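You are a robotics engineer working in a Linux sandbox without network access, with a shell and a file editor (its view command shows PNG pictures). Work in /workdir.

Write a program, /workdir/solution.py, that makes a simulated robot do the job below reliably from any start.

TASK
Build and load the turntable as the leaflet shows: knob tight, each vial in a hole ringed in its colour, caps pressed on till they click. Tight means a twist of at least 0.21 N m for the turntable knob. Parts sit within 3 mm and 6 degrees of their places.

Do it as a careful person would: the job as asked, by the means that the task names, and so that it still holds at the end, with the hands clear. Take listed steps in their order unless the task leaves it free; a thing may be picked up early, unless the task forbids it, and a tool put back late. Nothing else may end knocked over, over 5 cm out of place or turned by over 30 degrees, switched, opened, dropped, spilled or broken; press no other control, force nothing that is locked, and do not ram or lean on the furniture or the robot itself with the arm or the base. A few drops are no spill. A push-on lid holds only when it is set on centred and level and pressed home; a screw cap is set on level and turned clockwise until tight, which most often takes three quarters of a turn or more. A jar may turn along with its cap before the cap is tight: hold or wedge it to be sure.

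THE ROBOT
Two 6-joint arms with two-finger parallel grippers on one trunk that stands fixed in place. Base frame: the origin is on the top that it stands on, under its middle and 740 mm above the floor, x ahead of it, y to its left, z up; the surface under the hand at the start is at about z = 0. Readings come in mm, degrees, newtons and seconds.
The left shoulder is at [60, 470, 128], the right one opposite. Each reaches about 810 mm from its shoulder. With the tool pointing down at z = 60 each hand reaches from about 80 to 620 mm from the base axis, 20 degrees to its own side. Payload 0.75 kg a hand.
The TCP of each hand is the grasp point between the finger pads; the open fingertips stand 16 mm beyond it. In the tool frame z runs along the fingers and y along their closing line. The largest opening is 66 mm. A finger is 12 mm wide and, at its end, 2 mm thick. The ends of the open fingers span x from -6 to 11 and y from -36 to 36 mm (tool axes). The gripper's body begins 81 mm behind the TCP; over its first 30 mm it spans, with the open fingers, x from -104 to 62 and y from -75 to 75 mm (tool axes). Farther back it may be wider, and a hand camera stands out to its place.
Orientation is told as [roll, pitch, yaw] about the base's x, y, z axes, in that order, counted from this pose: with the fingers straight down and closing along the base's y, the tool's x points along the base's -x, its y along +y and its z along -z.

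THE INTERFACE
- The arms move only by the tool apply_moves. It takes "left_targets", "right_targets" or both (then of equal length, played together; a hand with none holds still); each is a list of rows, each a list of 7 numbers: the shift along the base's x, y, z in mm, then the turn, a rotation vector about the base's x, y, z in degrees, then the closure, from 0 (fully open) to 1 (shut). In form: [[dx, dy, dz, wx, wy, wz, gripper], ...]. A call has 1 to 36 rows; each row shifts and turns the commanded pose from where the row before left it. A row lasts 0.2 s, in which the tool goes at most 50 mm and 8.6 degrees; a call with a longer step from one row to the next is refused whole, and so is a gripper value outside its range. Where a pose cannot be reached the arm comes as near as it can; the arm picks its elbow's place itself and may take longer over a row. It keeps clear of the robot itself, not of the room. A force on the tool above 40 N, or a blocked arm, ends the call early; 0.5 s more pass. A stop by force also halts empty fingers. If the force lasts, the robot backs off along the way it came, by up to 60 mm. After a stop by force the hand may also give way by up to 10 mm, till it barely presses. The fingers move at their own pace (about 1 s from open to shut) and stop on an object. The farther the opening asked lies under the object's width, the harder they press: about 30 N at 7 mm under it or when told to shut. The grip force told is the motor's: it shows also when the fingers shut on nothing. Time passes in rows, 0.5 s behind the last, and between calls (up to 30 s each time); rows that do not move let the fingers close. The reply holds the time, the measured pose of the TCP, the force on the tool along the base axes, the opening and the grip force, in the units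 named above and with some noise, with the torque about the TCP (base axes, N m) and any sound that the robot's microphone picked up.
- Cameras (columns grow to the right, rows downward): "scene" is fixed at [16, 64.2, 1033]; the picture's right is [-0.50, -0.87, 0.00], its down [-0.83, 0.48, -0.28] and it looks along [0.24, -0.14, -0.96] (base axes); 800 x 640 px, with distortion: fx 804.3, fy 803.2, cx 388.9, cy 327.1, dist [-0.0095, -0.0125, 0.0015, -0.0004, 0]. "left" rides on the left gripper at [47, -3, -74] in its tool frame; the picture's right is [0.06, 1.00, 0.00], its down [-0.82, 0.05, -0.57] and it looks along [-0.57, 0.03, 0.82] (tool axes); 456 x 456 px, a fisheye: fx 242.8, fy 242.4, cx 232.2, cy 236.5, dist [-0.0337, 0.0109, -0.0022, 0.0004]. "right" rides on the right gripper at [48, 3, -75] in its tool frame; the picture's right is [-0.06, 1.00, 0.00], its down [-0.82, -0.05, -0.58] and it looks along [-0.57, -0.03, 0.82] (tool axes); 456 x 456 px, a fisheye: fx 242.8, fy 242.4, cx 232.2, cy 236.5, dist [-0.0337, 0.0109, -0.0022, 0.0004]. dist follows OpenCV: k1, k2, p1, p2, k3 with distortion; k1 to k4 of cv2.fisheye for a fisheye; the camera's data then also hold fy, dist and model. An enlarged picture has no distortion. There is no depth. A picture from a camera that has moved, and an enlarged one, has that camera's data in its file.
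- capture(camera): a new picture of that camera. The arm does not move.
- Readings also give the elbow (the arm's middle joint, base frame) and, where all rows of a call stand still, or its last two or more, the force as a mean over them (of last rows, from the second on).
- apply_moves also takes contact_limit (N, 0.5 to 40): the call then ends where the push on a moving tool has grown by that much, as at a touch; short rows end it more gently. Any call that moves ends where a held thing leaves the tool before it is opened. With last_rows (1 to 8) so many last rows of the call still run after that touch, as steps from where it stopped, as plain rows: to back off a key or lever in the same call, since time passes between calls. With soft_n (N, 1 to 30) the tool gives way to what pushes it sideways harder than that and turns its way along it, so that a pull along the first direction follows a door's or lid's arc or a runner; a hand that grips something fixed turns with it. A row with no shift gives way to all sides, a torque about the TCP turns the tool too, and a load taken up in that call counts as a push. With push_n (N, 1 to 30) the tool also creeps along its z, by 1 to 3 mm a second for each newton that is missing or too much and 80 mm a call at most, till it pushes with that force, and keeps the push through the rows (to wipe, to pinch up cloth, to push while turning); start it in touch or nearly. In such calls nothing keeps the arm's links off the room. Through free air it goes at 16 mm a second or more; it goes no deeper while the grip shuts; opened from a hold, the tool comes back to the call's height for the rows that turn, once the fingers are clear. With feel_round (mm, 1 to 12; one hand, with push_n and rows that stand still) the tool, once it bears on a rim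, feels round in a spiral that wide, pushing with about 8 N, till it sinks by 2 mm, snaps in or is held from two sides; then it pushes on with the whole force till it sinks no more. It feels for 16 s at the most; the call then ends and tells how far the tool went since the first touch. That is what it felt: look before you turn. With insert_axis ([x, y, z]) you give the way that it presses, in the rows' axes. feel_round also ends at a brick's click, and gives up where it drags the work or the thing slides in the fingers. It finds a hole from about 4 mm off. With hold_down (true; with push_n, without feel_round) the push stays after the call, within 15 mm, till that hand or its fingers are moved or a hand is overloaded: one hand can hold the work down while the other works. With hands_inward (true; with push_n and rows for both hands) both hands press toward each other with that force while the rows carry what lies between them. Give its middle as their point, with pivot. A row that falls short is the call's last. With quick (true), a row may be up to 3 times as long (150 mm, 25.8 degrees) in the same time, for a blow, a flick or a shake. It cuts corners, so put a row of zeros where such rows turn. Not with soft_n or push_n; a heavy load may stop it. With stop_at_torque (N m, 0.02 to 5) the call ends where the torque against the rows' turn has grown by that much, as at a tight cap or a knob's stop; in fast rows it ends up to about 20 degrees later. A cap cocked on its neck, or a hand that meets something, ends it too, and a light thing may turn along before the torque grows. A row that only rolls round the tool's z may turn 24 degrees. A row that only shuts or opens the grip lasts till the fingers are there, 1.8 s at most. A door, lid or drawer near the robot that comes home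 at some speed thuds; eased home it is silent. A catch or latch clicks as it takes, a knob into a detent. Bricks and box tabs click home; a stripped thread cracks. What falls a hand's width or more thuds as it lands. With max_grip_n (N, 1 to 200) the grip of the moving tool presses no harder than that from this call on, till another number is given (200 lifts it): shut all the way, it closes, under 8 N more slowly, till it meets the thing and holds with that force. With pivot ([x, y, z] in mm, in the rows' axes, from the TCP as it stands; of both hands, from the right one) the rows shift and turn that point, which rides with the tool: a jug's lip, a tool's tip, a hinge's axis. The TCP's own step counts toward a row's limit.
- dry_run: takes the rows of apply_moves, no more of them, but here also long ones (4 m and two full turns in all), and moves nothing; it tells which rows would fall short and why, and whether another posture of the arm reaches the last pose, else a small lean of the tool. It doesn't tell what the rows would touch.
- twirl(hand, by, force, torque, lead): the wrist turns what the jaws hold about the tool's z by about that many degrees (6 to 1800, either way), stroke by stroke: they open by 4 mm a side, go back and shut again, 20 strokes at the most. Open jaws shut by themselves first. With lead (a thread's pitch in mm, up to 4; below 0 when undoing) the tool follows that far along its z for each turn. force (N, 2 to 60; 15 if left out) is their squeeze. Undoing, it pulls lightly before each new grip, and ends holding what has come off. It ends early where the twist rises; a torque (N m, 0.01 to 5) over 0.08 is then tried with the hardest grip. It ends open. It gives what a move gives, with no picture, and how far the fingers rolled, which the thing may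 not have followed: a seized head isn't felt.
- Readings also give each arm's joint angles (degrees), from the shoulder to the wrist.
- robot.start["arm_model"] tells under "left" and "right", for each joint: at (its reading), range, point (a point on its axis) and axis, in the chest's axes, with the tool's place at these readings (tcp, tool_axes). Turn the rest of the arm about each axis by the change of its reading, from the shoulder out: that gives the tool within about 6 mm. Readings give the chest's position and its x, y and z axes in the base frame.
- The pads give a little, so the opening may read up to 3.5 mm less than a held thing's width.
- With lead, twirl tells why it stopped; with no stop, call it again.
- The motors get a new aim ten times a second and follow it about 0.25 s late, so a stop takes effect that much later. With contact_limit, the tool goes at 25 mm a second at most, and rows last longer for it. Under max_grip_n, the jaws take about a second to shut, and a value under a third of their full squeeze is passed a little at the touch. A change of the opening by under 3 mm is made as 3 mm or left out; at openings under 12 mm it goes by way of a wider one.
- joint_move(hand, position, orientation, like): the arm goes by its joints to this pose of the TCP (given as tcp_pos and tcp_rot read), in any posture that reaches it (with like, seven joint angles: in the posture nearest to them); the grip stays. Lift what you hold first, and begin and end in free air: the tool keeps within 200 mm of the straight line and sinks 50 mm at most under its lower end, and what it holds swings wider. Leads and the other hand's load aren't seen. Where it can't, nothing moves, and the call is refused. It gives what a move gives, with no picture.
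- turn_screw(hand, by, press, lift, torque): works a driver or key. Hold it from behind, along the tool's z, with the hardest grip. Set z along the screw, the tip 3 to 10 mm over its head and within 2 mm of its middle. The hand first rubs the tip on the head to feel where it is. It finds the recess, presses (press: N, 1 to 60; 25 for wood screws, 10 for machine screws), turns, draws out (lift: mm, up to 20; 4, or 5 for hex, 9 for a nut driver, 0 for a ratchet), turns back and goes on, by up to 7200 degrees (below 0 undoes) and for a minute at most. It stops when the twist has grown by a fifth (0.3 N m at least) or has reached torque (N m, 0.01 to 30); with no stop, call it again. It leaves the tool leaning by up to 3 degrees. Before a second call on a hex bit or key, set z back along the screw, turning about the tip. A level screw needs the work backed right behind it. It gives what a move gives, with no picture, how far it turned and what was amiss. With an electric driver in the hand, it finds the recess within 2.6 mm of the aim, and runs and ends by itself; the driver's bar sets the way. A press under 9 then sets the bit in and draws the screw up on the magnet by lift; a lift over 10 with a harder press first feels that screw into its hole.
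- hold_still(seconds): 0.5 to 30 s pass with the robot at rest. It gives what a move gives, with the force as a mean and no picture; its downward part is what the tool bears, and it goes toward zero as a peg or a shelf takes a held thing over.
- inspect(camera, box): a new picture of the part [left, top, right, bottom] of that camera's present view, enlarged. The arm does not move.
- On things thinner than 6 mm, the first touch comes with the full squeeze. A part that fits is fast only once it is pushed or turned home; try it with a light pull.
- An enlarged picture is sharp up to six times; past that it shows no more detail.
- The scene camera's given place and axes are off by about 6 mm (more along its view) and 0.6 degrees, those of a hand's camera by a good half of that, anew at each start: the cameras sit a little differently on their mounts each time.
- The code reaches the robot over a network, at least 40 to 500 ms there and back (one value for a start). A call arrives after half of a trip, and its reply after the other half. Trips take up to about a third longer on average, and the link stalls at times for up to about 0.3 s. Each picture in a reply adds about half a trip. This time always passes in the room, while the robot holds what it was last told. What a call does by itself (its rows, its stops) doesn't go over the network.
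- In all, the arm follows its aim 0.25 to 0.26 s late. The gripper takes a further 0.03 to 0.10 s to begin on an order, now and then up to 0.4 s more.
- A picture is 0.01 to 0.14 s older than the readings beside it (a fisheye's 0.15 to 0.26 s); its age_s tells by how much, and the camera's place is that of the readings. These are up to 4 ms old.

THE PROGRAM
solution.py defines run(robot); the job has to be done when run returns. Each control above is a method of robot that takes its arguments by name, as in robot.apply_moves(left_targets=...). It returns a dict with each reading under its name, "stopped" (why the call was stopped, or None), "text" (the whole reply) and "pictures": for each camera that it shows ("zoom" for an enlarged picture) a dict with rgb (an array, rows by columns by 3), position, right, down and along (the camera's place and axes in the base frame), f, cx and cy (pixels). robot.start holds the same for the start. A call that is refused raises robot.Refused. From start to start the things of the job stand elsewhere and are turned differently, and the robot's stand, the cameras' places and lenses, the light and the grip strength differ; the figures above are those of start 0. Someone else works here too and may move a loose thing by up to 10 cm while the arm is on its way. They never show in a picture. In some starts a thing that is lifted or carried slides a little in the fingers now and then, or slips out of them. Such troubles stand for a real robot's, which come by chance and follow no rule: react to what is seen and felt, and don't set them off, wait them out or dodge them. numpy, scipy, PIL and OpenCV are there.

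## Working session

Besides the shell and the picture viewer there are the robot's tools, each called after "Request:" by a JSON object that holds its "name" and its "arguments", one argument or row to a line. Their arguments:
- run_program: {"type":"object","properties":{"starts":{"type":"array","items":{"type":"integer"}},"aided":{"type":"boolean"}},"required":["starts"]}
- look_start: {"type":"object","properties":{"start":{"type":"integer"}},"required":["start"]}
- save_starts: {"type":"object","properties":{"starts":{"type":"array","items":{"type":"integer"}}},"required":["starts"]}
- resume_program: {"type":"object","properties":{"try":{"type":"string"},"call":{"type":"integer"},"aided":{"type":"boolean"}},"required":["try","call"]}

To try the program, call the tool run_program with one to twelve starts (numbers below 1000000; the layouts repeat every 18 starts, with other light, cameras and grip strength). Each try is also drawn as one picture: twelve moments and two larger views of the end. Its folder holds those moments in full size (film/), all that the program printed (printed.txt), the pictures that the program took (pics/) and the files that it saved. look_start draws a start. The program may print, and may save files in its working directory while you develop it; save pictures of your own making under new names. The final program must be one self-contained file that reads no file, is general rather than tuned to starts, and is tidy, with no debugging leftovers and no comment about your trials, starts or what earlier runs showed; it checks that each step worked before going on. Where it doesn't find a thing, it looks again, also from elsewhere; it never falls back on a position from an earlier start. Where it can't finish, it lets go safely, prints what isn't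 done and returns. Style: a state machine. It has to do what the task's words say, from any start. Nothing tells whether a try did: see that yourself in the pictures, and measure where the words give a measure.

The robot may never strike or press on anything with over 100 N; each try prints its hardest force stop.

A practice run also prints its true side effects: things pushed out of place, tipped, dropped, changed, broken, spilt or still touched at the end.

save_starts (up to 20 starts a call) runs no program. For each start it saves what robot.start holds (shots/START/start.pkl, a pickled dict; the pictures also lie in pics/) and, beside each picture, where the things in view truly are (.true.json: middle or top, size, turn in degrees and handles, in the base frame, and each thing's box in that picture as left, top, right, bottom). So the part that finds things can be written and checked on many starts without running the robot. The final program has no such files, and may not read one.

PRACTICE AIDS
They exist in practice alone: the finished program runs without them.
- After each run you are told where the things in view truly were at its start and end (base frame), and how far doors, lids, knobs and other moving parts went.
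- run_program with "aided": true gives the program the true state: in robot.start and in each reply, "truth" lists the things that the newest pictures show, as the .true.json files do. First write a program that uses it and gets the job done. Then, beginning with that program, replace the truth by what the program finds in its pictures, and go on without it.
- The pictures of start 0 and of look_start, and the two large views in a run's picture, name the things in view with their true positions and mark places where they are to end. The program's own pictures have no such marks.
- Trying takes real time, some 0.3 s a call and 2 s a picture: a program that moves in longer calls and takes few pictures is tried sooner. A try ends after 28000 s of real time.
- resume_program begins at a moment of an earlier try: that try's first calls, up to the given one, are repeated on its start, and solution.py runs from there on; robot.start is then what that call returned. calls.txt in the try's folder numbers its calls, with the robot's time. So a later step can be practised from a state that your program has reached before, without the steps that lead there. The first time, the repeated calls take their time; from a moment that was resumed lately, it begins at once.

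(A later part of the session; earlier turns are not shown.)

Request:
{"name": "run_program", "arguments": {
  "starts": [240,241,242,243,244,245,246,247,248,249,250,251]
}}

```text
start 240: the program ran to its end; ended at 1541 s after 705 calls; force stops 0; side effects: none; picture: runs/090_start240/film.png
truly, at the start (base frame, mm): turntable base middle [206.0, -60.0, 35.0], turned -81.0 degrees; brass spacer middle [55.0, 68.0, 8.0], turned 159.0 degrees; brass spacer middle [159.0, 70.0, 8.0], turned 104.0 degrees; hole plate middle [287.0, 191.0, 9.0], turned -90.0 degrees; blue banded vial middle [347.0, -113.0, 23.0], turned -148.0 degrees; orange banded vial middle [192.0, -286.0, 23.0], turned 94.0 degrees; green banded vial middle [418.0, -348.0, 23.0], turned 89.0 degrees; orange banded vial middle [147.0, -308.0, 23.0], turned -5.0 degrees; green banded vial middle [132.0, -362.0, 23.0], turned 36.0 degrees; blue banded vial middle [469.0, -244.0, 23.0], turned 10.0 degrees; turntable knob middle [276.0, 365.0, 8.0], turned 143.0 degrees; snap cap middle [106.0, 117.0, 6.0], turned -23.0 degrees; snap cap middle [332.0, -417.0, 6.0], turned -34.0 degrees; snap cap middle [-17.0, -149.0, 6.0], turned -35.0 degrees; snap cap middle [73.0, -172.0, 6.0], turned -1.0 degrees; snap cap middle [341.0, 75.0, 6.0], turned 39.0 degrees
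truly, at the end (base frame, mm): turntable base middle [207.0, -59.0, 35.0], turned -87.0 degrees; hole plate middle [207.0, -59.0, 49.0], turned -87.0 degrees; blue banded vial middle [145.0, -63.0, 47.0], turned -130.0 degrees; orange banded vial middle [166.0, -105.0, 47.0], turned 113.0 degrees; green banded vial middle [269.0, -56.0, 47.0], turned 108.0 degrees; orange banded vial middle [253.0, -100.0, 47.0], turned 0.0 degrees; green banded vial middle [210.0, -121.0, 47.0], turned 57.0 degrees; blue banded vial middle [248.0, -13.0, 47.0], turned 74.0 degrees; turntable knob middle [207.0, -59.0, 66.0], turned 71.0 degrees; snap cap middle [145.0, -63.0, 68.0], turned -17.0 degrees; snap cap middle [248.0, -13.0, 68.0], turned 15.0 degrees; snap cap middle [269.0, -56.0, 67.0], turned -121.0 degrees; snap cap middle [210.0, -121.0, 67.0], turned -26.0 degrees; snap cap middle [253.0, -100.0, 67.0], turned 45.0 degrees; snap cap middle [166.0, -105.0, 68.0], turned -171.0 degrees; gas inlet tube middle [271.0, 470.0, 54.0], turned -90.0 degrees
The turntable is built and loaded.

start 241: the program ran to its end; ended at 1299 s after 632 calls; force stops 0; side effects: none; picture: runs/090_start241/film.png
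truly, at the start (base frame, mm): turntable base middle [272.0, -77.0, 35.0], turned -97.0 degrees; brass spacer middle [145.0, -89.0, 8.0], turned -69.0 degrees; brass spacer middle [400.0, 5.0, 8.0], turned 17.0 degrees; brass spacer middle [220.0, 54.0, 8.0], turned -113.0 degrees; hole plate middle [346.0, 261.0, 9.0], turned -3.0 degrees; blue banded vial middle [244.0, -419.0, 23.0], turned 33.0 degrees; orange banded vial middle [410.0, -64.0, 23.0], turned 107.0 degrees; green banded vial middle [117.0, -217.0, 23.0], turned -95.0 degrees; orange banded vial middle [285.0, -210.0, 23.0], turned -83.0 degrees; green banded vial middle [74.0, -311.0, 23.0], turned 132.0 degrees; blue banded vial middle [211.0, -353.0, 23.0], turned 166.0 degrees; turntable knob middle [144.0, 239.0, 8.0], turned 87.0 degrees; snap cap middle [80.0, 45.0, 6.0], turned -168.0 degrees; snap cap middle [182.0, -225.0, 6.0], turned 121.0 degrees; snap cap middle [185.0, -441.0, 6.0], turned -65.0 degrees; snap cap middle [467.0, -315.0, 6.0], turned -29.0 degrees
truly, at the end (base frame, mm): turntable base middle [272.0, -76.0, 35.0], turned -98.0 degrees; hole plate middle [273.0, -77.0, 49.0], turned -98.0 degrees; blue banded vial middle [322.0, -40.0, 47.0], turned 86.0 degrees; orange banded vial middle [311.0, -126.0, 47.0], turned 98.0 degrees; green banded vial middle [264.0, -139.0, 47.0], turned -102.0 degrees; orange banded vial middle [224.0, -115.0, 47.0], turned -75.0 degrees; green banded vial middle [334.0, -86.0, 47.0], turned 64.0 degrees; blue banded vial middle [211.0, -69.0, 47.0], turned -172.0 degrees; turntable knob middle [272.0, -76.0, 66.0], turned 60.0 degrees; snap cap middle [211.0, -69.0, 67.0], turned -161.0 degrees; snap cap middle [264.0, -139.0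, 67.0], turned 114.0 degrees; snap cap middle [323.0, -40.0, 68.0], turned 18.0 degrees; snap cap middle [311.0, -126.0, 67.0], turned 7.0 degrees; snap cap middle [224.0, -115.0, 67.0], turned 86.0 degrees; snap cap middle [334.0, -86.0, 67.0], turned -98.0 degrees; gas inlet tube middle [321.0, 420.0, 54.0], turned -90.0 degrees
The turntable is built and loaded.

start 242: the program ran to its end; ended at 1356 s after 649 calls; force stops 0; side effects: none; picture: runs/090_start242/film.png
truly, at the start (base frame, mm): turntable base middle [350.0, -49.0, 35.0], turned -91.0 degrees; brass spacer middle [301.0, -243.0, 8.0], turned -44.0 degrees; brass spacer middle [388.0, 60.0, 8.0], turned -51.0 degrees; brass spacer middle [411.0, 104.0, 8.0], turned -122.0 degrees; hole plate middle [289.0, 264.0, 9.0], turned -14.0 degrees; blue banded vial middle [487.0, -61.0, 23.0], turned -156.0 degrees; orange banded vial middle [62.0, -310.0, 23.0], turned -57.0 degrees; green banded vial middle [482.0, -203.0, 23.0], turned -92.0 degrees; orange banded vial middle [48.0, -243.0, 23.0], turned 77.0 degrees; green banded vial middle [207.0, -272.0, 23.0], turned -82.0 degrees; blue banded vial middle [215.0, 76.0, 23.0], turned -56.0 degrees; turntable knob middle [130.0, 91.0, 8.0], turned 80.0 degrees; snap cap middle [285.0, -178.0, 6.0], turned -51.0 degrees; snap cap middle [303.0, -423.0, 6.0], turned -87.0 degrees; snap cap middle [112.0, -86.0, 6.0], turned 58.0 degrees; snap cap middle [463.0, 83.0, 6.0], turned -137.0 degrees
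truly, at the end (base frame, mm): turntable base middle [350.0, -49.0, 35.0], turned -91.0 degrees; brass spacer middle [340.0, -17.0, 32.0], turned 14.0 degrees; hole plate middle [351.0, -50.0, 49.0], turned -91.0 degrees; blue banded vial middle [397.0, -7.0, 47.0], turned -173.0 degrees; orange banded vial middle [393.0, -95.0, 47.0], turned -91.0 degrees; green banded vial middle [413.0, -52.0, 47.0], turned -79.0 degrees; orange banded vial middle [305.0, -93.0, 47.0], turned 59.0 degrees; green banded vial middle [349.0, -113.0, 47.0], turned -80.0 degrees; blue banded vial middle [289.0, -48.0, 47.0], turned -72.0 degrees; turntable knob middle [350.0, -49.0, 66.0], turned 28.0 degrees; snap cap middle [305.0, -93.0, 67.0], turned -50.0 degrees; snap cap middle [413.0, -52.0, 68.0], turned -46.0 degrees; snap cap middle [393.0, -95.0, 68.0], turned 12.0 degrees; snap cap middle [349.0, -113.0, 67.0], turned -154.0 degrees; snap cap middle [397.0, -7.0, 68.0], turned 30.0 degrees; snap cap middle [289.0, -48.0, 67.0], turned 124.0 degrees
The turntable is built and loaded.

start 243: the program ran to its end; ended at 1336 s after 673 calls; force stops 0; side effects: none; picture: runs/090_start243/film.png
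truly, at the start (base frame, mm): turntable base middle [310.0, -17.0, 35.0], turned 104.0 degrees; brass spacer middle [115.0, 60.0, 8.0], turned -151.0 degrees; brass spacer middle [121.0, 112.0, 8.0], turned 144.0 degrees; brass spacer middle [118.0, -52.0, 8.0], turned -78.0 degrees; hole plate middle [359.0, 244.0, 9.0], turned 88.0 degrees; blue banded vial middle [475.0, 53.0, 23.0], turned -123.0 degrees; orange banded vial middle [446.0, 107.0, 23.0], turned 168.0 degrees; green banded vial middle [378.0, -424.0, 23.0], turned -108.0 degrees; orange banded vial middle [150.0, -160.0, 23.0], turned 129.0 degrees; green banded vial middle [156.0, -116.0, 23.0], turned 141.0 degrees; blue banded vial middle [311.0, -201.0, 23.0], turned -4.0 degrees; turntable knob middle [232.0, 135.0, 8.0], turned -147.0 degrees; snap cap middle [261.0, -374.0, 6.0], turned -57.0 degrees; snap cap middle [556.0, -245.0, 6.0], turned -51.0 degrees; snap cap middle [318.0, -251.0, 6.0], turned 137.0 degrees; snap cap middle [156.0, -247.0, 6.0], turned -27.0 degrees
truly, at the end (base frame, mm): turntable base middle [310.0, -17.0, 35.0], turned 104.0 degrees; brass spacer middle [277.0, -25.0, 32.0], turned 110.0 degrees; brass spacer middle [329.0, -45.0, 32.0], turned 157.0 degrees; hole plate middle [310.0, -17.0, 49.0], turned 105.0 degrees; blue banded vial middle [369.0, -2.0, 47.0], turned -136.0 degrees; orange banded vial middle [340.0, 37.0, 47.0], turned 152.0 degrees; green banded vial middle [250.0, -33.0, 47.0], turned -78.0 degrees; orange banded vial middle [256.0, 14.0, 47.0], turned 130.0 degrees; green banded vial middle [294.0, 43.0, 47.0], turned 138.0 degrees; blue banded vial middle [279.0, -70.0, 47.0], turned -5.0 degrees; turntable knob middle [310.0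, -17.0, 66.0], turned -163.0 degrees; snap cap middle [250.0, -33.0, 68.0], turned -11.0 degrees; snap cap middle [279.0, -70.0, 67.0], turned -8.0 degrees; snap cap middle [369.0, -2.0, 67.0], turned 150.0 degrees; snap cap middle [340.0, 37.0, 68.0], turned -46.0 degrees; snap cap middle [294.0, 43.0, 67.0], turned -68.0 degrees
The turntable is built and loaded.

start 244: the program ran to its end; ended at 1125 s after 632 calls; force stops 0; side effects: none; picture: runs/090_start244/film.png
truly, at the start (base frame, mm): turntable base middle [350.0, -136.0, 35.0], turned -98.0 degrees; brass spacer middle [217.0, 118.0, 8.0], turned 108.0 degrees; brass spacer middle [83.0, 27.0, 8.0], turned 3.0 degrees; brass spacer middle [271.0, 87.0, 8.0], turned -177.0 degrees; hole plate middle [405.0, 126.0, 9.0], turned -98.0 degrees; blue banded vial middle [578.0, -331.0, 23.0], turned 143.0 degrees; orange banded vial middle [156.0, -157.0, 23.0], turned 77.0 degrees; green banded vial middle [307.0, -400.0, 23.0], turned 154.0 degrees; orange banded vial middle [301.0, -476.0, 23.0], turned -63.0 degrees; green banded vial middle [322.0, -295.0, 23.0], turned -120.0 degrees; blue banded vial middle [491.0, -39.0, 23.0], turned -51.0 degrees; turntable knob middle [246.0, 33.0, 8.0], turned -140.0 degrees; snap cap middle [255.0, -318.0, 6.0], turned -80.0 degrees; snap cap middle [516.0, -403.0, 6.0], turned 93.0 degrees; snap cap middle [206.0, -269.0, 6.0], turned -141.0 degrees; snap cap middle [251.0, -432.0, 6.0], turned -144.0 degrees
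truly, at the end (base frame, mm): turntable base middle [350.0, -136.0, 35.0], turned -98.0 degrees; brass spacer middle [343.0, -103.0, 32.0], turned 2.0 degrees; hole plate middle [350.0, -136.0, 49.0], turned -99.0 degrees; blue banded vial middle [400.0, -99.0, 47.0], turned 72.0 degrees; orange banded vial middle [300.0, -172.0, 47.0], turned 67.0 degrees; green banded vial middle [411.0, -146.0, 47.0], turned 159.0 degrees; orange banded vial middle [386.0, -185.0, 47.0], turned -25.0 degrees; green banded vial middle [341.0, -197.0, 47.0], turned -83.0 degrees; blue banded vial middle [289.0, -127.0, 47.0], turned -45.0 degrees; turntable knob middle [350.0, -136.0, 66.0], turned 175.0 degrees; snap cap middle [341.0, -197.0, 67.0], turned -73.0 degrees; snap cap middle [386.0, -185.0, 67.0], turned 128.0 degrees; snap cap middle [300.0, -172.0, 67.0], turned -150.0 degrees; snap cap middle [411.0, -146.0, 67.0], turned -108.0 degrees; snap cap middle [400.0, -99.0, 68.0], turned -180.0 degrees; snap cap middle [289.0, -127.0, 67.0], turned -37.0 degrees
The turntable is built and loaded.

start 245: the program ran to its end; ended at 1199 s after 666 calls; force stops 0; side effects: none; picture: runs/090_start245/film.png
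truly, at the start (base frame, mm): turntable base middle [274.0, -37.0, 35.0], turned 7.0 degrees; brass spacer middle [95.0, -52.0, 8.0], turned -152.0 degrees; brass spacer middle [416.0, -21.0, 8.0], turned 121.0 degrees; brass spacer middle [96.0, 305.0, 8.0], turned 142.0 degrees; hole plate middle [366.0, 192.0, 9.0], turned -59.0 degrees; blue banded vial middle [416.0, -142.0, 23.0], turned -85.0 degrees; orange banded vial middle [188.0, -335.0, 23.0], turned 62.0 degrees; green banded vial middle [554.0, -229.0, 23.0], turned -1.0 degrees; orange banded vial middle [269.0, -301.0, 23.0], turned 24.0 degrees; green banded vial middle [112.0, -108.0, 23.0], turned -104.0 degrees; blue banded vial middle [330.0, -375.0, 23.0], turned 28.0 degrees; turntable knob middle [123.0, 42.0, 8.0], turned -136.0 degrees; snap cap middle [563.0, -343.0, 6.0], turned 11.0 degrees; snap cap middle [277.0, -227.0, 6.0], turned -44.0 degrees; snap cap middle [457.0, -14.0, 6.0], turned 88.0 degrees; snap cap middle [320.0, -256.0, 6.0], turned -179.0 degrees
truly, at the end (base frame, mm): turntable base middle [274.0, -37.0, 35.0], turned 7.0 degrees; hole plate middle [274.0, -37.0, 49.0], turned 7.0 degrees; blue banded vial middle [282.0, -99.0, 47.0], turned -64.0 degrees; orange banded vial middle [312.0, 11.0, 47.0], turned 69.0 degrees; green banded vial middle [266.0, 24.0, 47.0], turned 37.0 degrees; orange banded vial middle [324.0, -75.0, 47.0], turned 48.0 degrees; green banded vial middle [336.0, -29.0, 47.0], turned -127.0 degrees; blue banded vial middle [225.0, 1.0, 47.0], turned 67.0 degrees; turntable knob middle [274.0, -37.0, 66.0], turned -148.0 degrees; snap cap middle [225.0, 1.0, 67.0], turned 72.0 degrees; snap cap middle [336.0, -29.0, 67.0], turned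 -39.0 degrees; snap cap middle [324.0, -75.0, 67.0], turned 94.0 degrees; snap cap middle [312.0, 11.0, 67.0], turned -157.0 degrees; snap cap middle [282.0, -99.0, 67.0], turned -23.0 degrees; snap cap middle [266.0, 24.0, 67.0], turned 18.0 degrees; gas inlet tube middle [371.0, 470.0, 54.0], turned -90.0 degrees
fetch: the spacer is not where it was
The turntable is built and loaded.

start 246: the program ran to its end; ended at 1280 s after 674 calls; force stops 0; side effects: none; picture: runs/090_start246/film.png
truly, at the start (base frame, mm): turntable base middle [355.0, 5.0, 35.0], turned 124.0 degrees; brass spacer middle [209.0, 82.0, 8.0], turned -38.0 degrees; brass spacer middle [321.0, -244.0, 8.0], turned -63.0 degrees; brass spacer middle [76.0, 218.0, 8.0], turned 166.0 degrees; hole plate middle [380.0, 230.0, 9.0], turned 172.0 degrees; blue banded vial middle [305.0, -307.0, 23.0], turned 32.0 degrees; orange banded vial middle [307.0, -381.0, 23.0], turned 6.0 degrees; green banded vial middle [260.0, -225.0, 23.0], turned -74.0 degrees; orange banded vial middle [366.0, -436.0, 23.0], turned 30.0 degrees; green banded vial middle [417.0, -358.0, 23.0], turned 62.0 degrees; blue banded vial middle [145.0, -137.0, 23.0], turned 170.0 degrees; turntable knob middle [193.0, 184.0, 8.0], turned 133.0 degrees; snap cap middle [543.0, -294.0, 6.0], turned -149.0 degrees; snap cap middle [428.0, -143.0, 6.0], turned -58.0 degrees; snap cap middle [159.0, -256.0, 6.0], turned -148.0 degrees; snap cap middle [170.0, -25.0, 6.0], turned 99.0 degrees
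truly, at the end (base frame, mm): turntable base middle [350.0, 6.0, 35.0], turned 122.0 degrees; brass spacer middle [321.0, -12.0, 32.0], turned -83.0 degrees; hole plate middle [349.0, 6.0, 49.0], turned 122.0 degrees; blue banded vial middle [336.0, -55.0, 47.0], turned 62.0 degrees; orange banded vial middle [363.0, 66.0, 47.0], turned 51.0 degrees; green banded vial middle [318.0, 59.0, 47.0], turned -11.0 degrees; orange banded vial middle [289.0, 21.0, 47.0], turned 92.0 degrees; green banded vial middle [297.0, -27.0, 47.0], turned 64.0 degrees; blue banded vial middle [403.0, 39.0, 47.0], turned 138.0 degrees; turntable knob middle [350.0, 6.0, 66.0], turned 113.0 degrees; snap cap middle [297.0, -27.0, 67.0], turned -103.0 degrees; snap cap middle [403.0, 39.0, 67.0], turned -89.0 degrees; snap cap middle [318.0, 59.0, 67.0], turned -144.0 degrees; snap cap middle [363.0, 66.0, 67.0], turned 116.0 degrees; snap cap middle [289.0, 21.0, 67.0], turned -90.0 degrees; snap cap middle [336.0, -55.0, 67.0], turned 135.0 degrees
The turntable is built and loaded.

start 247: the program ran to its end; ended at 1296 s after 680 calls; force stops 0; side effects: none; picture: runs/090_start247/film.png
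truly, at the start (base frame, mm): turntable base middle [288.0, -28.0, 35.0], turned -17.0 degrees; brass spacer middle [135.0, -19.0, 8.0], turned 109.0 degrees; brass spacer middle [428.0, -2.0, 8.0], turned -146.0 degrees; brass spacer middle [148.0, -95.0, 8.0], turned -46.0 degrees; hole plate middle [238.0, 296.0, 9.0], turned -118.0 degrees; blue banded vial middle [157.0, -161.0, 23.0], turned -45.0 degrees; orange banded vial middle [194.0, -404.0, 23.0], turned -100.0 degrees; green banded vial middle [443.0, -138.0, 23.0], turned 129.0 degrees; orange banded vial middle [200.0, -360.0, 23.0], turned -140.0 degrees; green banded vial middle [441.0, -216.0, 23.0], turned 76.0 degrees; blue banded vial middle [199.0, -228.0, 23.0], turned -67.0 degrees; turntable knob middle [201.0, 145.0, 8.0], turned -65.0 degrees; snap cap middle [250.0, 106.0, 6.0], turned 98.0 degrees; snap cap middle [404.0, -367.0, 6.0], turned 81.0 degrees; snap cap middle [249.0, -326.0, 6.0], turned -150.0 degrees; snap cap middle [-18.0, -255.0, 6.0], turned -94.0 degrees
truly, at the end (base frame, mm): turntable base middle [288.0, -28.0, 35.0], turned -18.0 degrees; brass spacer middle [254.0, -29.0, 32.0], turned -122.0 degrees; hole plate middle [288.0, -28.0, 49.0], turned -18.0 degrees; blue banded vial middle [268.0, -87.0, 47.0], turned -63.0 degrees; orange banded vial middle [343.0, 1.0, 47.0], turned 0.0 degrees; green banded vial middle [347.0, -46.0, 47.0], turned 124.0 degrees; orange banded vial middle [316.0, -83.0, 47.0], turned -128.0 degrees; green banded vial middle [306.0, 32.0, 47.0], turned 103.0 degrees; blue banded vial middle [260.0, 27.0, 47.0], turned -45.0 degrees; turntable knob middle [288.0, -28.0, 66.0], turned -86.0 degrees; snap cap middle [268.0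, -87.0, 67.0], turned 96.0 degrees; snap cap middle [343.0, 1.0, 67.0], turned 136.0 degrees; snap cap middle [316.0, -83.0, 68.0], turned -124.0 degrees; snap cap middle [260.0, 27.0, 67.0], turned -127.0 degrees; snap cap middle [306.0, 32.0, 67.0], turned 170.0 degrees; snap cap middle [347.0, -46.0, 67.0], turned -14.0 degrees
The turntable is built and loaded.

start 248: the program ran to its end; ended at 1256 s after 701 calls; force stops 0; side effects: none; picture: runs/090_start248/film.png
truly, at the start (base frame, mm): turntable base middle [281.0, 36.0, 35.0], turned -100.0 degrees; brass spacer middle [114.0, 142.0, 8.0], turned 61.0 degrees; brass spacer middle [218.0, 168.0, 8.0], turned -156.0 degrees; brass spacer middle [406.0, 108.0, 8.0], turned 89.0 degrees; hole plate middle [249.0, 293.0, 9.0], turned 98.0 degrees; blue banded vial middle [321.0, -85.0, 23.0], turned -1.0 degrees; orange banded vial middle [261.0, -232.0, 23.0], turned 169.0 degrees; green banded vial middle [209.0, -191.0, 23.0], turned -105.0 degrees; orange banded vial middle [464.0, -319.0, 23.0], turned -80.0 degrees; green banded vial middle [70.0, -211.0, 23.0], turned -169.0 degrees; blue banded vial middle [108.0, -147.0, 23.0], turned -140.0 degrees; turntable knob middle [131.0, 61.0, 8.0], turned 51.0 degrees; snap cap middle [422.0, 156.0, 6.0], turned -94.0 degrees; snap cap middle [262.0, -189.0, 6.0], turned -167.0 degrees; snap cap middle [284.0, -288.0, 6.0], turned 70.0 degrees; snap cap middle [451.0, -265.0, 6.0], turned -20.0 degrees
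truly, at the end (base frame, mm): turntable base middle [279.0, 36.0, 35.0], turned -98.0 degrees; hole plate middle [279.0, 37.0, 49.0], turned -99.0 degrees; blue banded vial middle [217.0, 46.0, 47.0], turned 21.0 degrees; orange banded vial middle [229.0, 0.0, 47.0], turned -154.0 degrees; green banded vial middle [270.0, -24.0, 47.0], turned -98.0 degrees; orange banded vial middle [315.0, -12.0, 47.0], turned -43.0 degrees; green banded vial middle [341.0, 27.0, 47.0], turned 125.0 degrees; blue banded vial middle [329.0, 74.0, 47.0], turned -102.0 degrees; turntable knob middle [279.0, 36.0, 66.0], turned 54.0 degrees; snap cap middle [315.0, -12.0, 67.0], turned -103.0 degrees; snap cap middle [229.0, 0.0, 67.0], turned -160.0 degrees; snap cap middle [341.0, 27.0, 68.0], turned 75.0 degrees; snap cap middle [329.0, 74.0, 67.0], turned 14.0 degrees; snap cap middle [270.0, -24.0, 67.0], turned -40.0 degrees; snap cap middle [217.0, 46.0, 67.0], turned -153.0 degrees; rubber septum middle [269.0, 520.0, 35.0], turned -90.0 degrees
The turntable is built and loaded.

start 249: the program ran to its end; ended at 1276 s after 641 calls; force stops 0; side effects: none; picture: runs/090_start249/film.png
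truly, at the start (base frame, mm): turntable base middle [316.0, -166.0, 35.0], turned 178.0 degrees; brass spacer middle [50.0, -119.0, 8.0], turned 76.0 degrees; brass spacer middle [137.0, 56.0, 8.0], turned -8.0 degrees; brass spacer middle [112.0, 213.0, 8.0], turned -125.0 degrees; hole plate middle [344.0, 53.0, 9.0], turned -21.0 degrees; blue banded vial middle [466.0, -365.0, 23.0], turned 23.0 degrees; orange banded vial middle [445.0, -461.0, 23.0], turned -14.0 degrees; green banded vial middle [93.0, -283.0, 23.0], turned -111.0 degrees; orange banded vial middle [205.0, -408.0, 23.0], turned -104.0 degrees; green banded vial middle [158.0, -50.0, 23.0], turned -24.0 degrees; blue banded vial middle [219.0, -479.0, 23.0], turned 43.0 degrees; turntable knob middle [174.0, -149.0, 8.0], turned -135.0 degrees; snap cap middle [182.0, 42.0, 6.0], turned -95.0 degrees; snap cap middle [129.0, -229.0, 6.0], turned 114.0 degrees; snap cap middle [265.0, -409.0, 6.0], turned 3.0 degrees; snap cap middle [515.0, -369.0, 6.0], turned -75.0 degrees
truly, at the end (base frame, mm): turntable base middle [317.0, -168.0, 35.0], turned 175.0 degrees; brass spacer middle [286.0, -154.0, 32.0], turned -118.0 degrees; brass spacer middle [350.0, -159.0, 32.0], turned -56.0 degrees; hole plate middle [317.0, -169.0, 49.0], turned 175.0 degrees; blue banded vial middle [322.0, -108.0, 47.0], turned 65.0 degrees; orange banded vial middle [269.0, -210.0, 47.0], turned 56.0 degrees; green banded vial middle [312.0, -231.0, 47.0], turned -150.0 degrees; orange banded vial middle [278.0, -122.0, 47.0], turned -35.0 degrees; green banded vial middle [256.0, -165.0, 47.0], turned -46.0 degrees; blue banded vial middle [357.0, -217.0, 47.0], turned 84.0 degrees; turntable knob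 middle [317.0, -168.0, 66.0], turned -176.0 degrees; snap cap middle [322.0, -108.0, 67.0], turned -113.0 degrees; snap cap middle [278.0, -122.0, 68.0], turned 95.0 degrees; snap cap middle [269.0, -210.0, 67.0], turned 40.0 degrees; snap cap middle [357.0, -217.0, 67.0], turned -67.0 degrees; snap cap middle [312.0, -231.0, 67.0], turned 71.0 degrees
The turntable is built and loaded.

start 250: the program ran to its end; ended at 1107 s after 633 calls; force stops 0; side effects: none; picture: runs/090_start250/film.png
truly, at the start (base frame, mm): turntable base middle [305.0, -109.0, 35.0], turned -90.0 degrees; brass spacer middle [414.0, -154.0, 8.0], turned -26.0 degrees; brass spacer middle [79.0, 109.0, 8.0], turned 109.0 degrees; brass spacer middle [453.0, 37.0, 8.0], turned -113.0 degrees; hole plate middle [357.0, 221.0, 9.0], turned -52.0 degrees; blue banded vial middle [479.0, -455.0, 23.0], turned 178.0 degrees; orange banded vial middle [494.0, -242.0, 23.0], turned -138.0 degrees; green banded vial middle [565.0, -344.0, 23.0], turned -73.0 degrees; orange banded vial middle [180.0, -171.0, 23.0], turned 111.0 degrees; green banded vial middle [316.0, -283.0, 23.0], turned 142.0 degrees; blue banded vial middle [499.0, 15.0, 23.0], turned 22.0 degrees; turntable knob middle [177.0, 76.0, 8.0], turned 141.0 degrees; snap cap middle [406.0, -442.0, 6.0], turned 119.0 degrees; snap cap middle [209.0, -292.0, 6.0], turned -145.0 degrees; snap cap middle [486.0, -71.0, 6.0], turned -122.0 degrees; snap cap middle [100.0, -149.0, 6.0], turned 176.0 degrees
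truly, at the end (base frame, mm): turntable base middle [305.0, -109.0, 35.0], turned -90.0 degrees; hole plate middle [306.0, -110.0, 49.0], turned -90.0 degrees; blue banded vial middle [349.0, -66.0, 47.0], turned -122.0 degrees; orange banded vial middle [349.0, -153.0, 47.0], turned -137.0 degrees; green banded vial middle [367.0, -110.0, 47.0], turned -120.0 degrees; orange banded vial middle [262.0, -154.0, 47.0], turned 126.0 degrees; green banded vial middle [306.0, -172.0, 47.0], turned 171.0 degrees; blue banded vial middle [244.0, -110.0, 47.0], turned -7.0 degrees; turntable knob middle [305.0, -109.0, 66.0], turned 107.0 degrees; snap cap middle [349.0, -66.0, 67.0], turned 176.0 degrees; snap cap middle [263.0, -154.0, 68.0], turned -132.0 degrees; snap cap middle [349.0, -153.0, 67.0], turned -122.0 degrees; snap cap middle [245.0, -110.0, 68.0], turned 163.0 degrees; snap cap middle [306.0, -172.0, 67.0], turned -80.0 degrees; snap cap middle [367.0, -110.0, 68.0], turned 6.0 degrees; black indicator electrode middle [371.0, 460.0, 56.0], turned -90.0 degrees
fetch: the spacer is not where it was
The turntable is built and loaded.

start 251: the program ran to its end; ended at 1226 s after 638 calls; force stops 0; side effects: none; picture: runs/090_start251/film.png
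truly, at the start (base frame, mm): turntable base middle [334.0, -139.0, 35.0], turned -80.0 degrees; brass spacer middle [145.0, -58.0, 8.0], turned 158.0 degrees; brass spacer middle [479.0, -48.0, 8.0], turned -24.0 degrees; brass spacer middle [184.0, -4.0, 8.0], turned -116.0 degrees; hole plate middle [305.0, 121.0, 9.0], turned -89.0 degrees; blue banded vial middle [302.0, -531.0, 23.0], turned -178.0 degrees; orange banded vial middle [261.0, -281.0, 23.0], turned -23.0 degrees; green banded vial middle [327.0, -358.0, 23.0], turned 79.0 degrees; orange banded vial middle [188.0, -265.0, 23.0], turned 63.0 degrees; green banded vial middle [189.0, -168.0, 23.0], turned -29.0 degrees; blue banded vial middle [189.0, -457.0, 23.0], turned -135.0 degrees; turntable knob middle [202.0, -80.0, 8.0], turned -143.0 degrees; snap cap middle [577.0, -397.0, 6.0], turned 115.0 degrees; snap cap middle [538.0, -483.0, 6.0], turned 77.0 degrees; snap cap middle [281.0, -405.0, 6.0], turned 81.0 degrees; snap cap middle [463.0, -480.0, 6.0], turned -122.0 degrees
truly, at the end (base frame, mm): turntable base middle [334.0, -139.0, 35.0], turned -80.0 degrees; hole plate middle [335.0, -139.0, 49.0], turned -80.0 degrees; blue banded vial middle [370.0, -88.0, 47.0], turned -123.0 degrees; orange banded vial middle [299.0, -190.0, 47.0], turned -25.0 degrees; green banded vial middle [396.0, -128.0, 47.0], turned 89.0 degrees; orange banded vial middle [386.0, -175.0, 47.0], turned 44.0 degrees; green banded vial middle [345.0, -200.0, 47.0], turned -35.0 degrees; blue banded vial middle [274.0, -150.0, 47.0], turned -65.0 degrees; turntable knob middle [334.0, -139.0, 66.0], turned 176.0 degrees; snap cap middle [386.0, -175.0, 67.0], turned 142.0 degrees; snap cap middle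 [370.0, -88.0, 67.0], turned 130.0 degrees; snap cap middle [299.0, -190.0, 67.0], turned 123.0 degrees; snap cap middle [397.0, -128.0, 68.0], turned -82.0 degrees; snap cap middle [344.0, -200.0, 67.0], turned -83.0 degrees; snap cap middle [274.0, -150.0, 68.0], turned -137.0 degrees; black indicator electrode middle [371.0, 410.0, 56.0], turned -90.0 degrees
The turntable is built and loaded.
```

```bash
cmp /workdir/solution.py /workdir/bak/final_v12.py && echo same; cd /workdir/dev; cat last.py; ls -d /workdir/*/090_* 2>/dev/null | head -20; python3 last.py 090_start243 090_start249
```

```text
same
"""last.py RUN... : the last wide hand picture of each run, cropped to the turntable"""
import sys,glob,os,cv2,numpy as np
out=[]
for r in sys.argv[1:]:
    fs=sorted(glob.glob('/workdir/runs/%s/pics/*.png'%r),key=lambda f:int(os.path.basename(f).split('_')[0]))
    f=[f for f in fs if 'left' in os.path.basename(f) or 'right' in os.path.basename(f)][-1]
    im=cv2.resize(cv2.imread(f)[0:230,100:360],None,fx=2,fy=2,interpolation=cv2.INTER_CUBIC)
    cv2.putText(im,r,(4,18),0,.6,(0,255,255),2); out.append(im)
while len(out)%3: out.append(0*out[0])
cv2.imwrite('/workdir/v/a.png',np.vstack([np.hstack(out[i:i+3]) for i in range(0,len(out),3)]))
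/workdir/runs/090_start240
/workdir/runs/090_start241
/workdir/runs/090_start242
/workdir/runs/090_start243
/workdir/runs/090_start244
/workdir/runs/090_start245
/workdir/runs/090_start246
/workdir/runs/090_start247
/workdir/runs/090_start248
/workdir/runs/090_start249
/workdir/runs/090_start250
/workdir/runs/090_start251
```

```bash
cd /workdir/dev; python3 last.py $(cd ../runs; ls -d 090_*); ls /workdir/runs/090_start243; for s in $(cd ../runs; ls -d 090_*); do echo == $s; tail -4 ../runs/$s/printed.txt; done
```

```text
calls.txt
film
film.png
pics
printed.txt
solution.py
== 090_start240
The turntable is built and loaded.
== 090_start241
The turntable is built and loaded.
== 090_start242
The turntable is built and loaded.
== 090_start243
The turntable is built and loaded.
== 090_start244
The turntable is built and loaded.
== 090_start245
fetch: the spacer is not where it was
The turntable is built and loaded.
== 090_start246
The turntable is built and loaded.
== 090_start247
The turntable is built and loaded.
== 090_start248
The turntable is built and loaded.
== 090_start249
The turntable is built and loaded.
== 090_start250
fetch: the spacer is not where it was
The turntable is built and loaded.
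== 090_start251
The turntable is built and loaded.
```

View /workdir/v/a.png

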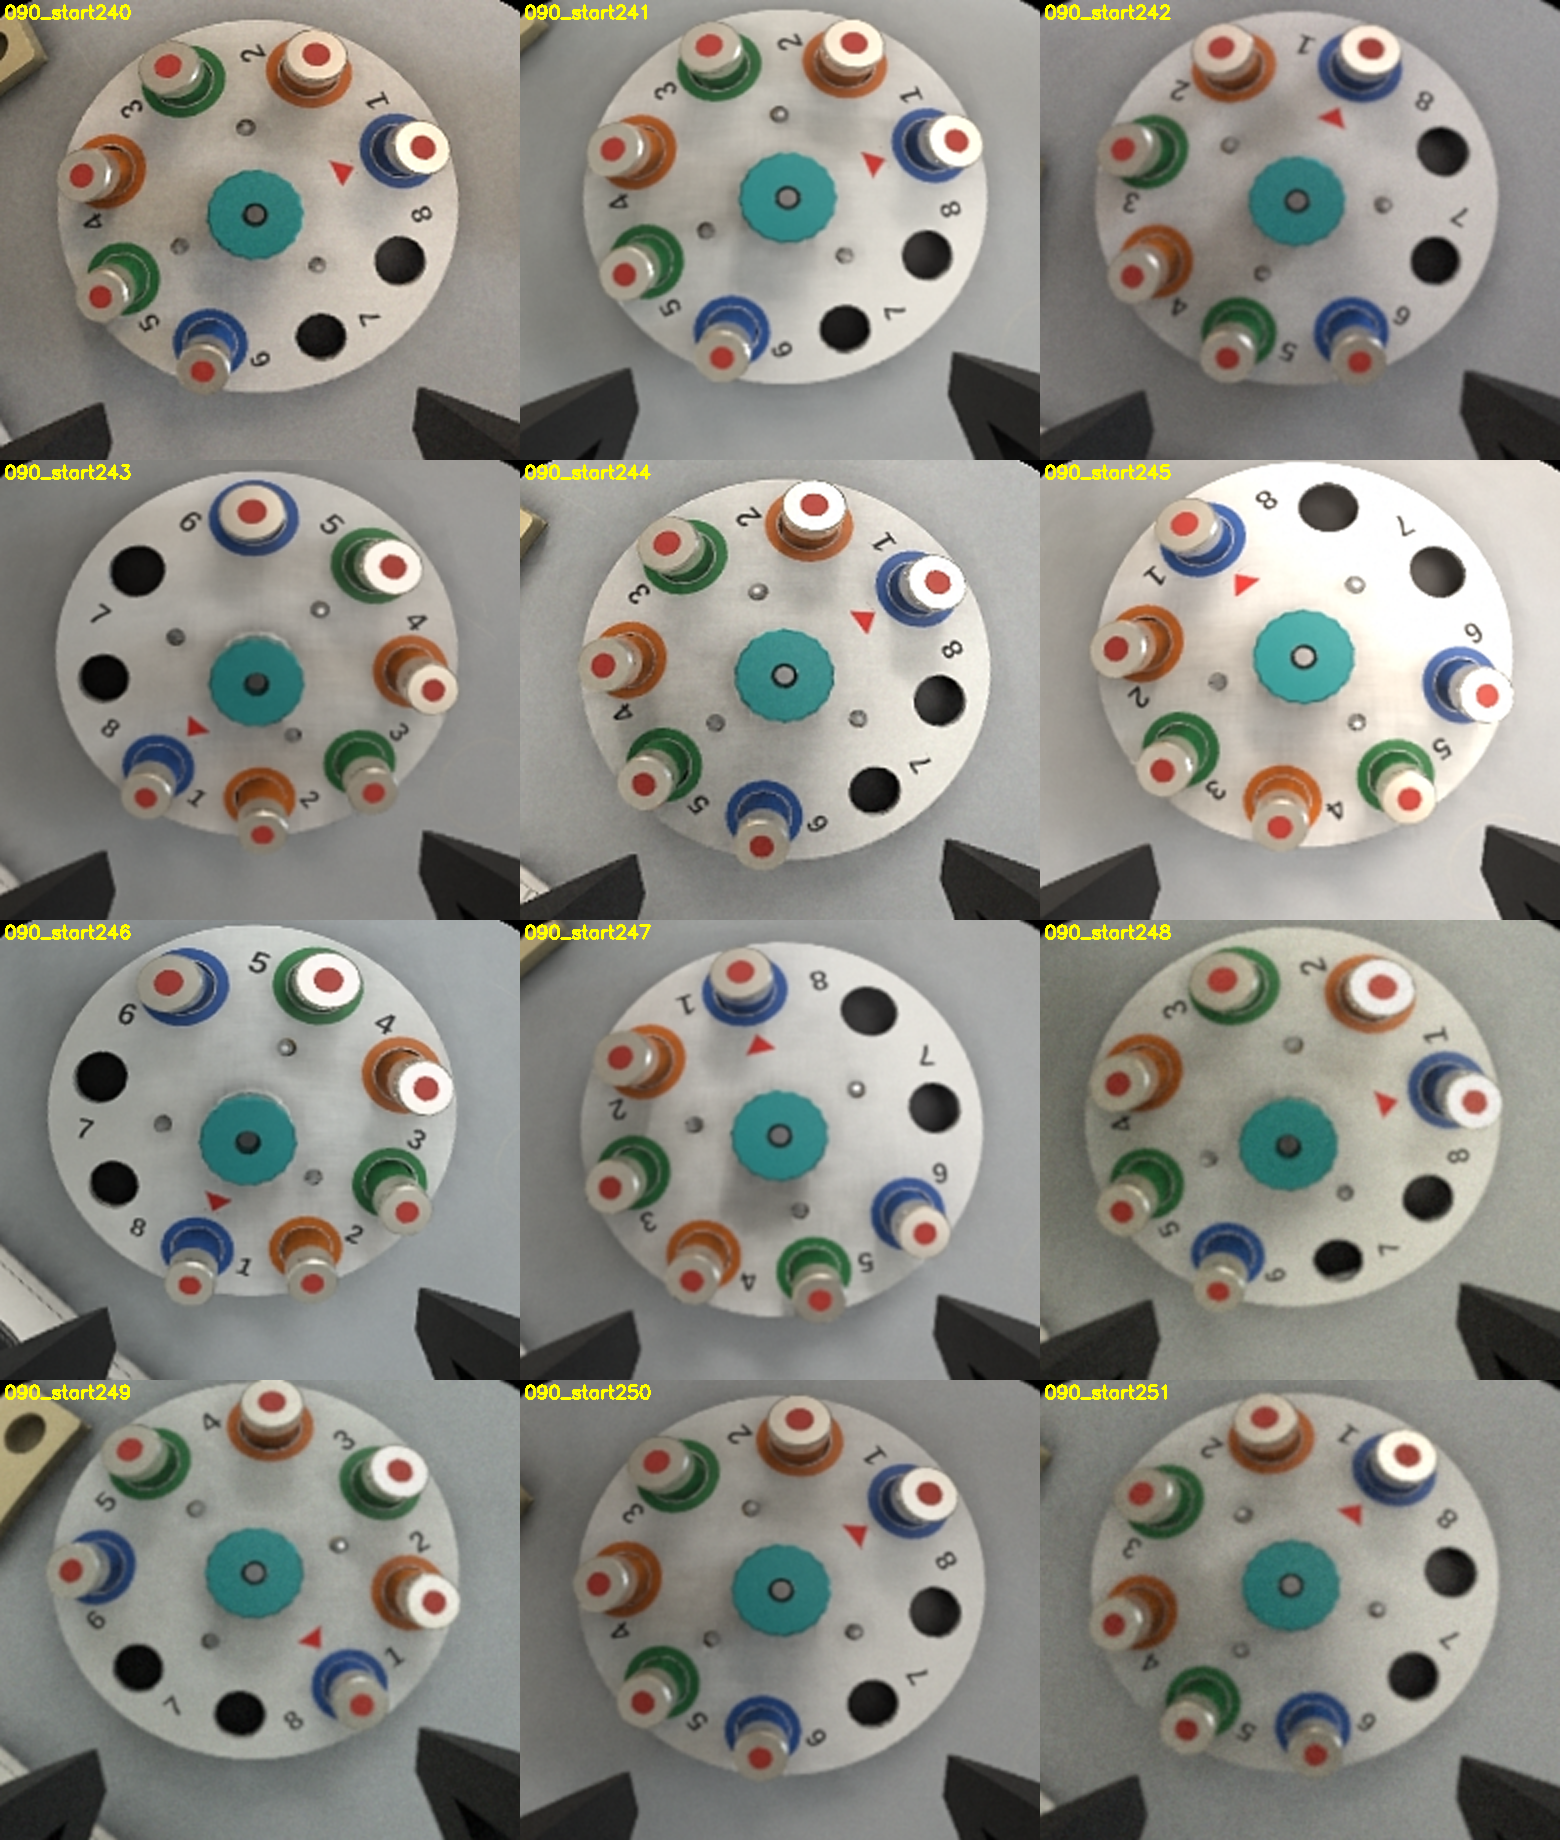

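```bash
cd /workdir/runs; for s in 243 246 248 240; do echo == $s; grep -n -i -E "twirl|torque" 090_start$s/calls.txt | cut -c1-260 | tail -8; done; cd /workdir/dev; python3 - <<'E'
import cv2,glob,numpy as np
for s in (243,246,248,240):
    print(s, cv2.imread('/workdir/runs/090_start%d/film.png'%s).shape, sorted(glob.glob('/workdir/runs/090_start%d/film/*'%s))[-3:])
E
```

```text
== 243
== 246
== 248
== 240
243 (1000, 1280, 3) ['/workdir/runs/090_start243/film/09_971s.png', '/workdir/runs/090_start243/film/10_1137s.png', '/workdir/runs/090_start243/film/11_1336s.png']
246 (1000, 1280, 3) ['/workdir/runs/090_start246/film/09_906s.png', '/workdir/runs/090_start246/film/10_1115s.png', '/workdir/runs/090_start246/film/11_1280s.png']
248 (1000, 1280, 3) ['/workdir/runs/090_start248/film/09_946s.png', '/workdir/runs/090_start248/film/10_1108s.png', '/workdir/runs/090_start248/film/11_1256s.png']
240 (1000, 1280, 3) ['/workdir/runs/090_start240/film/09_1088s.png', '/workdir/runs/090_start240/film/10_1271s.png', '/workdir/runs/090_start240/film/11_1541s.png']
```

View /workdir/runs/090_start246/film.png

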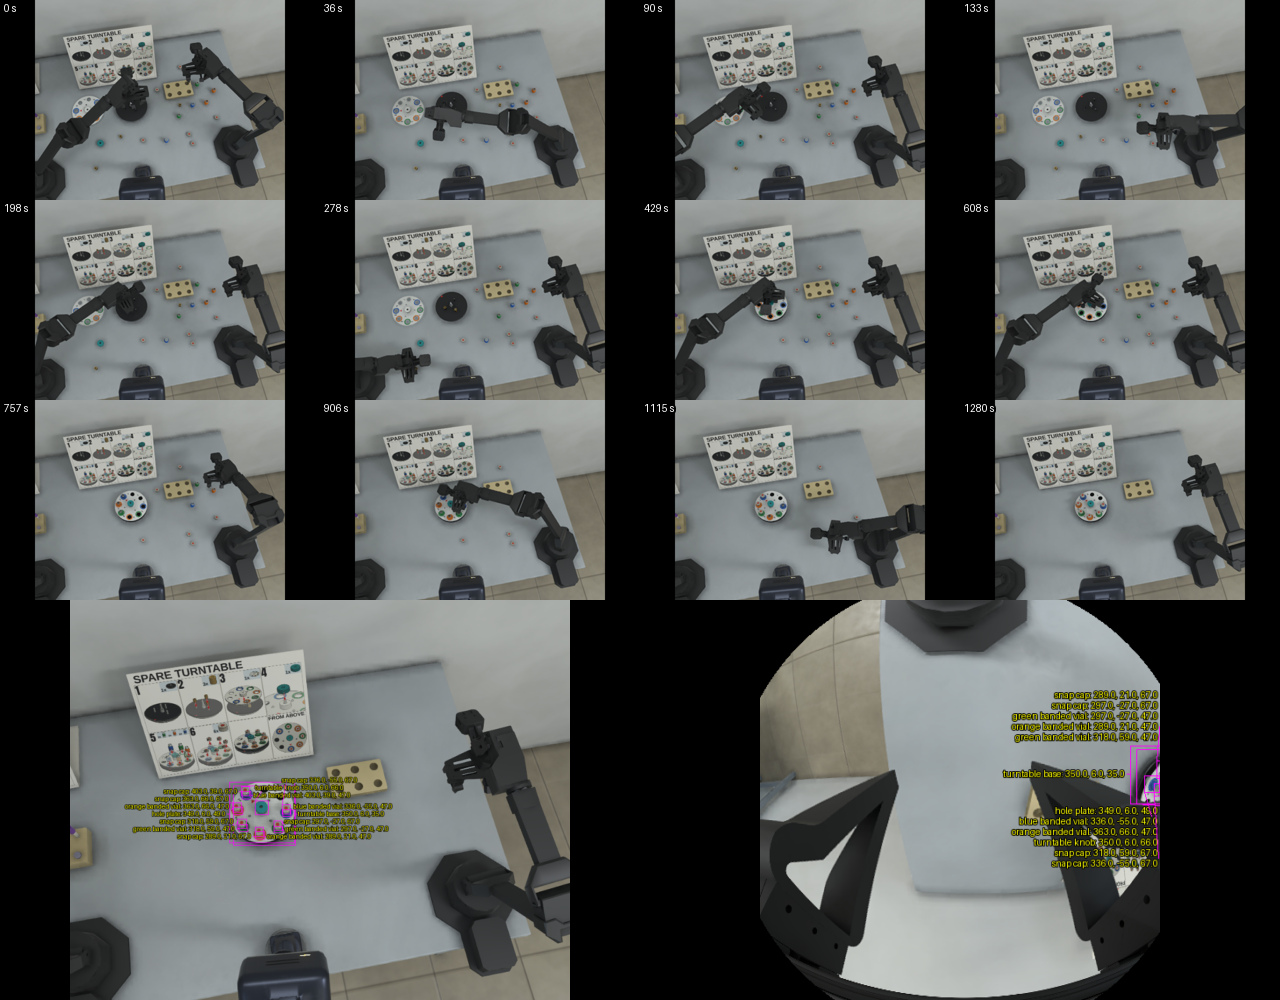

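```bash
cd /workdir/runs; python3 - <<'E'
import cv2,numpy as np
ims=[]
for s in (240,243,248,244):
    im=cv2.imread('090_start%d/film.png'%s)[600:1000]
    cv2.putText(im,str(s),(4,24),0,.8,(0,255,255),2); ims.append(im)
cv2.imwrite('/workdir/v/b.png',cv2.resize(np.vstack(ims),None,fx=1.25,fy=1.25,interpolation=cv2.INTER_CUBIC))
E
head -5 090_start246/calls.txt; grep -n -i "knob" /workdir/solution.py | head -50
```

```text
1 3.7 s apply_moves
2 5.4 s apply_moves
3 5.5 s capture
4 10.9 s apply_moves
5 11.0 s capture
4:knob, six vials in the rings of their colour, six caps.  Lengths are in mm and
31:RADIUS = dict(spacer=7.0, knob=15.5, cap=10.0, plate=15.5, **dict.fromkeys(VIALS, 10.25))
32:HEIGHT = dict(spacer=16.0, knob=16.0, cap=12.7, plate=HUB_TOP, **dict.fromkeys(VIALS, 45.0))
38:            knob=(-1, .5, .5), red=(1, -.5, -.5), light=(.33, .34, .33), dark=(-.33, -.34, -.33),
40:HUES = dict(red=(-20, 13), orange=(13, 34), spacer=(34, 62), green=(100, 160), knob=(160, 197),
353:def knob_shape(eye):
354:    return np.vstack([outline([(15.3, 16), (15.75, 15.2), (15.75, 5)], 'knob', eye, 40),
379:SHAPES = dict(spacer=spacer_shape, knob=knob_shape, cap=cap_shape, **{c: vial_shape(c) for c in VIALS})
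391:    if kind == 'knob':
392:        boss, side_on = outline([(9, 4), (9, 0)], 'knob', eye, 40), int(norm(eye[:2]) > 3 * abs(eye[2]))
393:        return np.vstack([outline([(15.2, 16), (16.1, 15), (16.1, 5.1), (15.2, 4.1)], 'knob', eye, 40),
394:                          flanks(16.1, 6, 14, 'knob', eye, 6), end_circle(4.3, 16, 'dark', eye, 40),
396:                         + [boss[boss[:, 2] < 1], flanks(9, .7, 2.5, 'knob', eye, 5)] * side_on)
618:MARKS = dict(spacer=('spacer', 0, 16, 7), knob=('knob', 3, 16, 15.5), cap=('red', 12.7, 12.7, 4.55),
1034:NEEDED = dict(spacer=3, plate=1, knob=1, cap=6, **dict.fromkeys(VIALS, 2))
1140:        self.slots += [Slot('plate', UP * PLATE_SEAT, 'hole plate'), Slot('knob', UP * (PLATE_SEAT + HUB_TOP), 'knob')]
1227:        elif without.kind in ('plate', 'knob'):
1267:GRIP_HEIGHT = dict(spacer=10.0, knob=11.0, cap=9.0, plate=12.0, **dict.fromkeys(VIALS, 29.0))
1282:    return Pose(UP * GRIP_HEIGHT[kind] - axes @ [0 if kind == 'knob' else 2.5, 0, 10], axes)
1343:    for arm, lean in itertools.product(arms, [0] if slot and kind == 'knob' else LEANS):
1377:    for arm, lean in itertools.product(arms, [0] if slot.kind == 'knob' else LEANS):
1396:    """The shift of the turntable toward a shoulder that lets the hand work the knob, with height to spare."""
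1398:    tool = Pose(over, rot_z(arm.heading(over))) @ grasp('knob', 0)
1658:ENTRY = dict(spacer=PIN_TOP, plate=SPINDLE_TOP, knob=SPINDLE_TOP, cap=BASE_TOP + 45,
1708:        if poses and part.posture == UPRIGHT and part.kind != 'knob':       # a knob looks much the same upside down
1919:        return slot.kind != 'knob' and foot[2] > (5.0 if slot.kind == 'cap' else 3.5) and norm(foot[:2]) < BESIDE
1926:        arm.press(4 if slot.kind in ('knob', 'cap') else 7, arm.rest(round(8 + depth / 3)))
1935:        """Draw the gripped knob off the spindle in small steps.  Where the thread has taken it, ease down again."""
2013:        """The good fits of a cap on a vial that leans, or of a knob that is perched on the spindle's end."""
2014:        above, spread = (10, [2, 2, 2, 5, 5, .01]) if slot.kind == 'knob' else (1, [1.5, 1.5, 1.5, 2, 2, .01])
2028:        above, spread = (4, [.3, .3, 5]) if slot.kind == 'knob' else (1, [1.5, 1.5, 1.5])
2032:        if fit.share < dict(cap=.8, knob=.6).get(slot.kind, 0):
2057:ON_SPINDLE = 9.5                        # the spindle is inside a knob that is no higher than this over its seat
2059:STROKE = 138 * DEG                      # the wrist turns the knob from minus this angle to plus
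2071:                       place -> turn_knob <-> check_knob -> fill        the knob
2073:    check_knob -> lift_knob -> put_aside -> choose                      the knob has missed the thread
2075:    choose -> draw_near -> choose                                       the turntable is too far off for the knob
2078:    choose -> resume -> check_seat, check_knob or check_cap             a part is in its place, but not fast
2132:        if slot.kind == 'knob' and all(shortfall(world, arm, 5).any() for arm in self.arms):
2207:        """Put the held part in its place; a cap only loosely, the knob only onto the end of the spindle."""
2214:            if slot.kind == 'knob':
2218:                    return self.turn_knob
2241:        """Slide the turntable nearer by the plate's hub, since only an upright hand turns the knob."""
2263:        return dict(cap=self.check_cap, knob=self.check_knob).get(slot.kind, self.check_seat)
2333:    def turn_knob(self):
2344:        return self.check_knob
2346:    def check_knob(self):
2347:        """The knob is done when it is seated and tight; else take a new grip on it."""
2353:            return self.lift_knob
2357:            raise Trouble('the knob does not get tight')
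```

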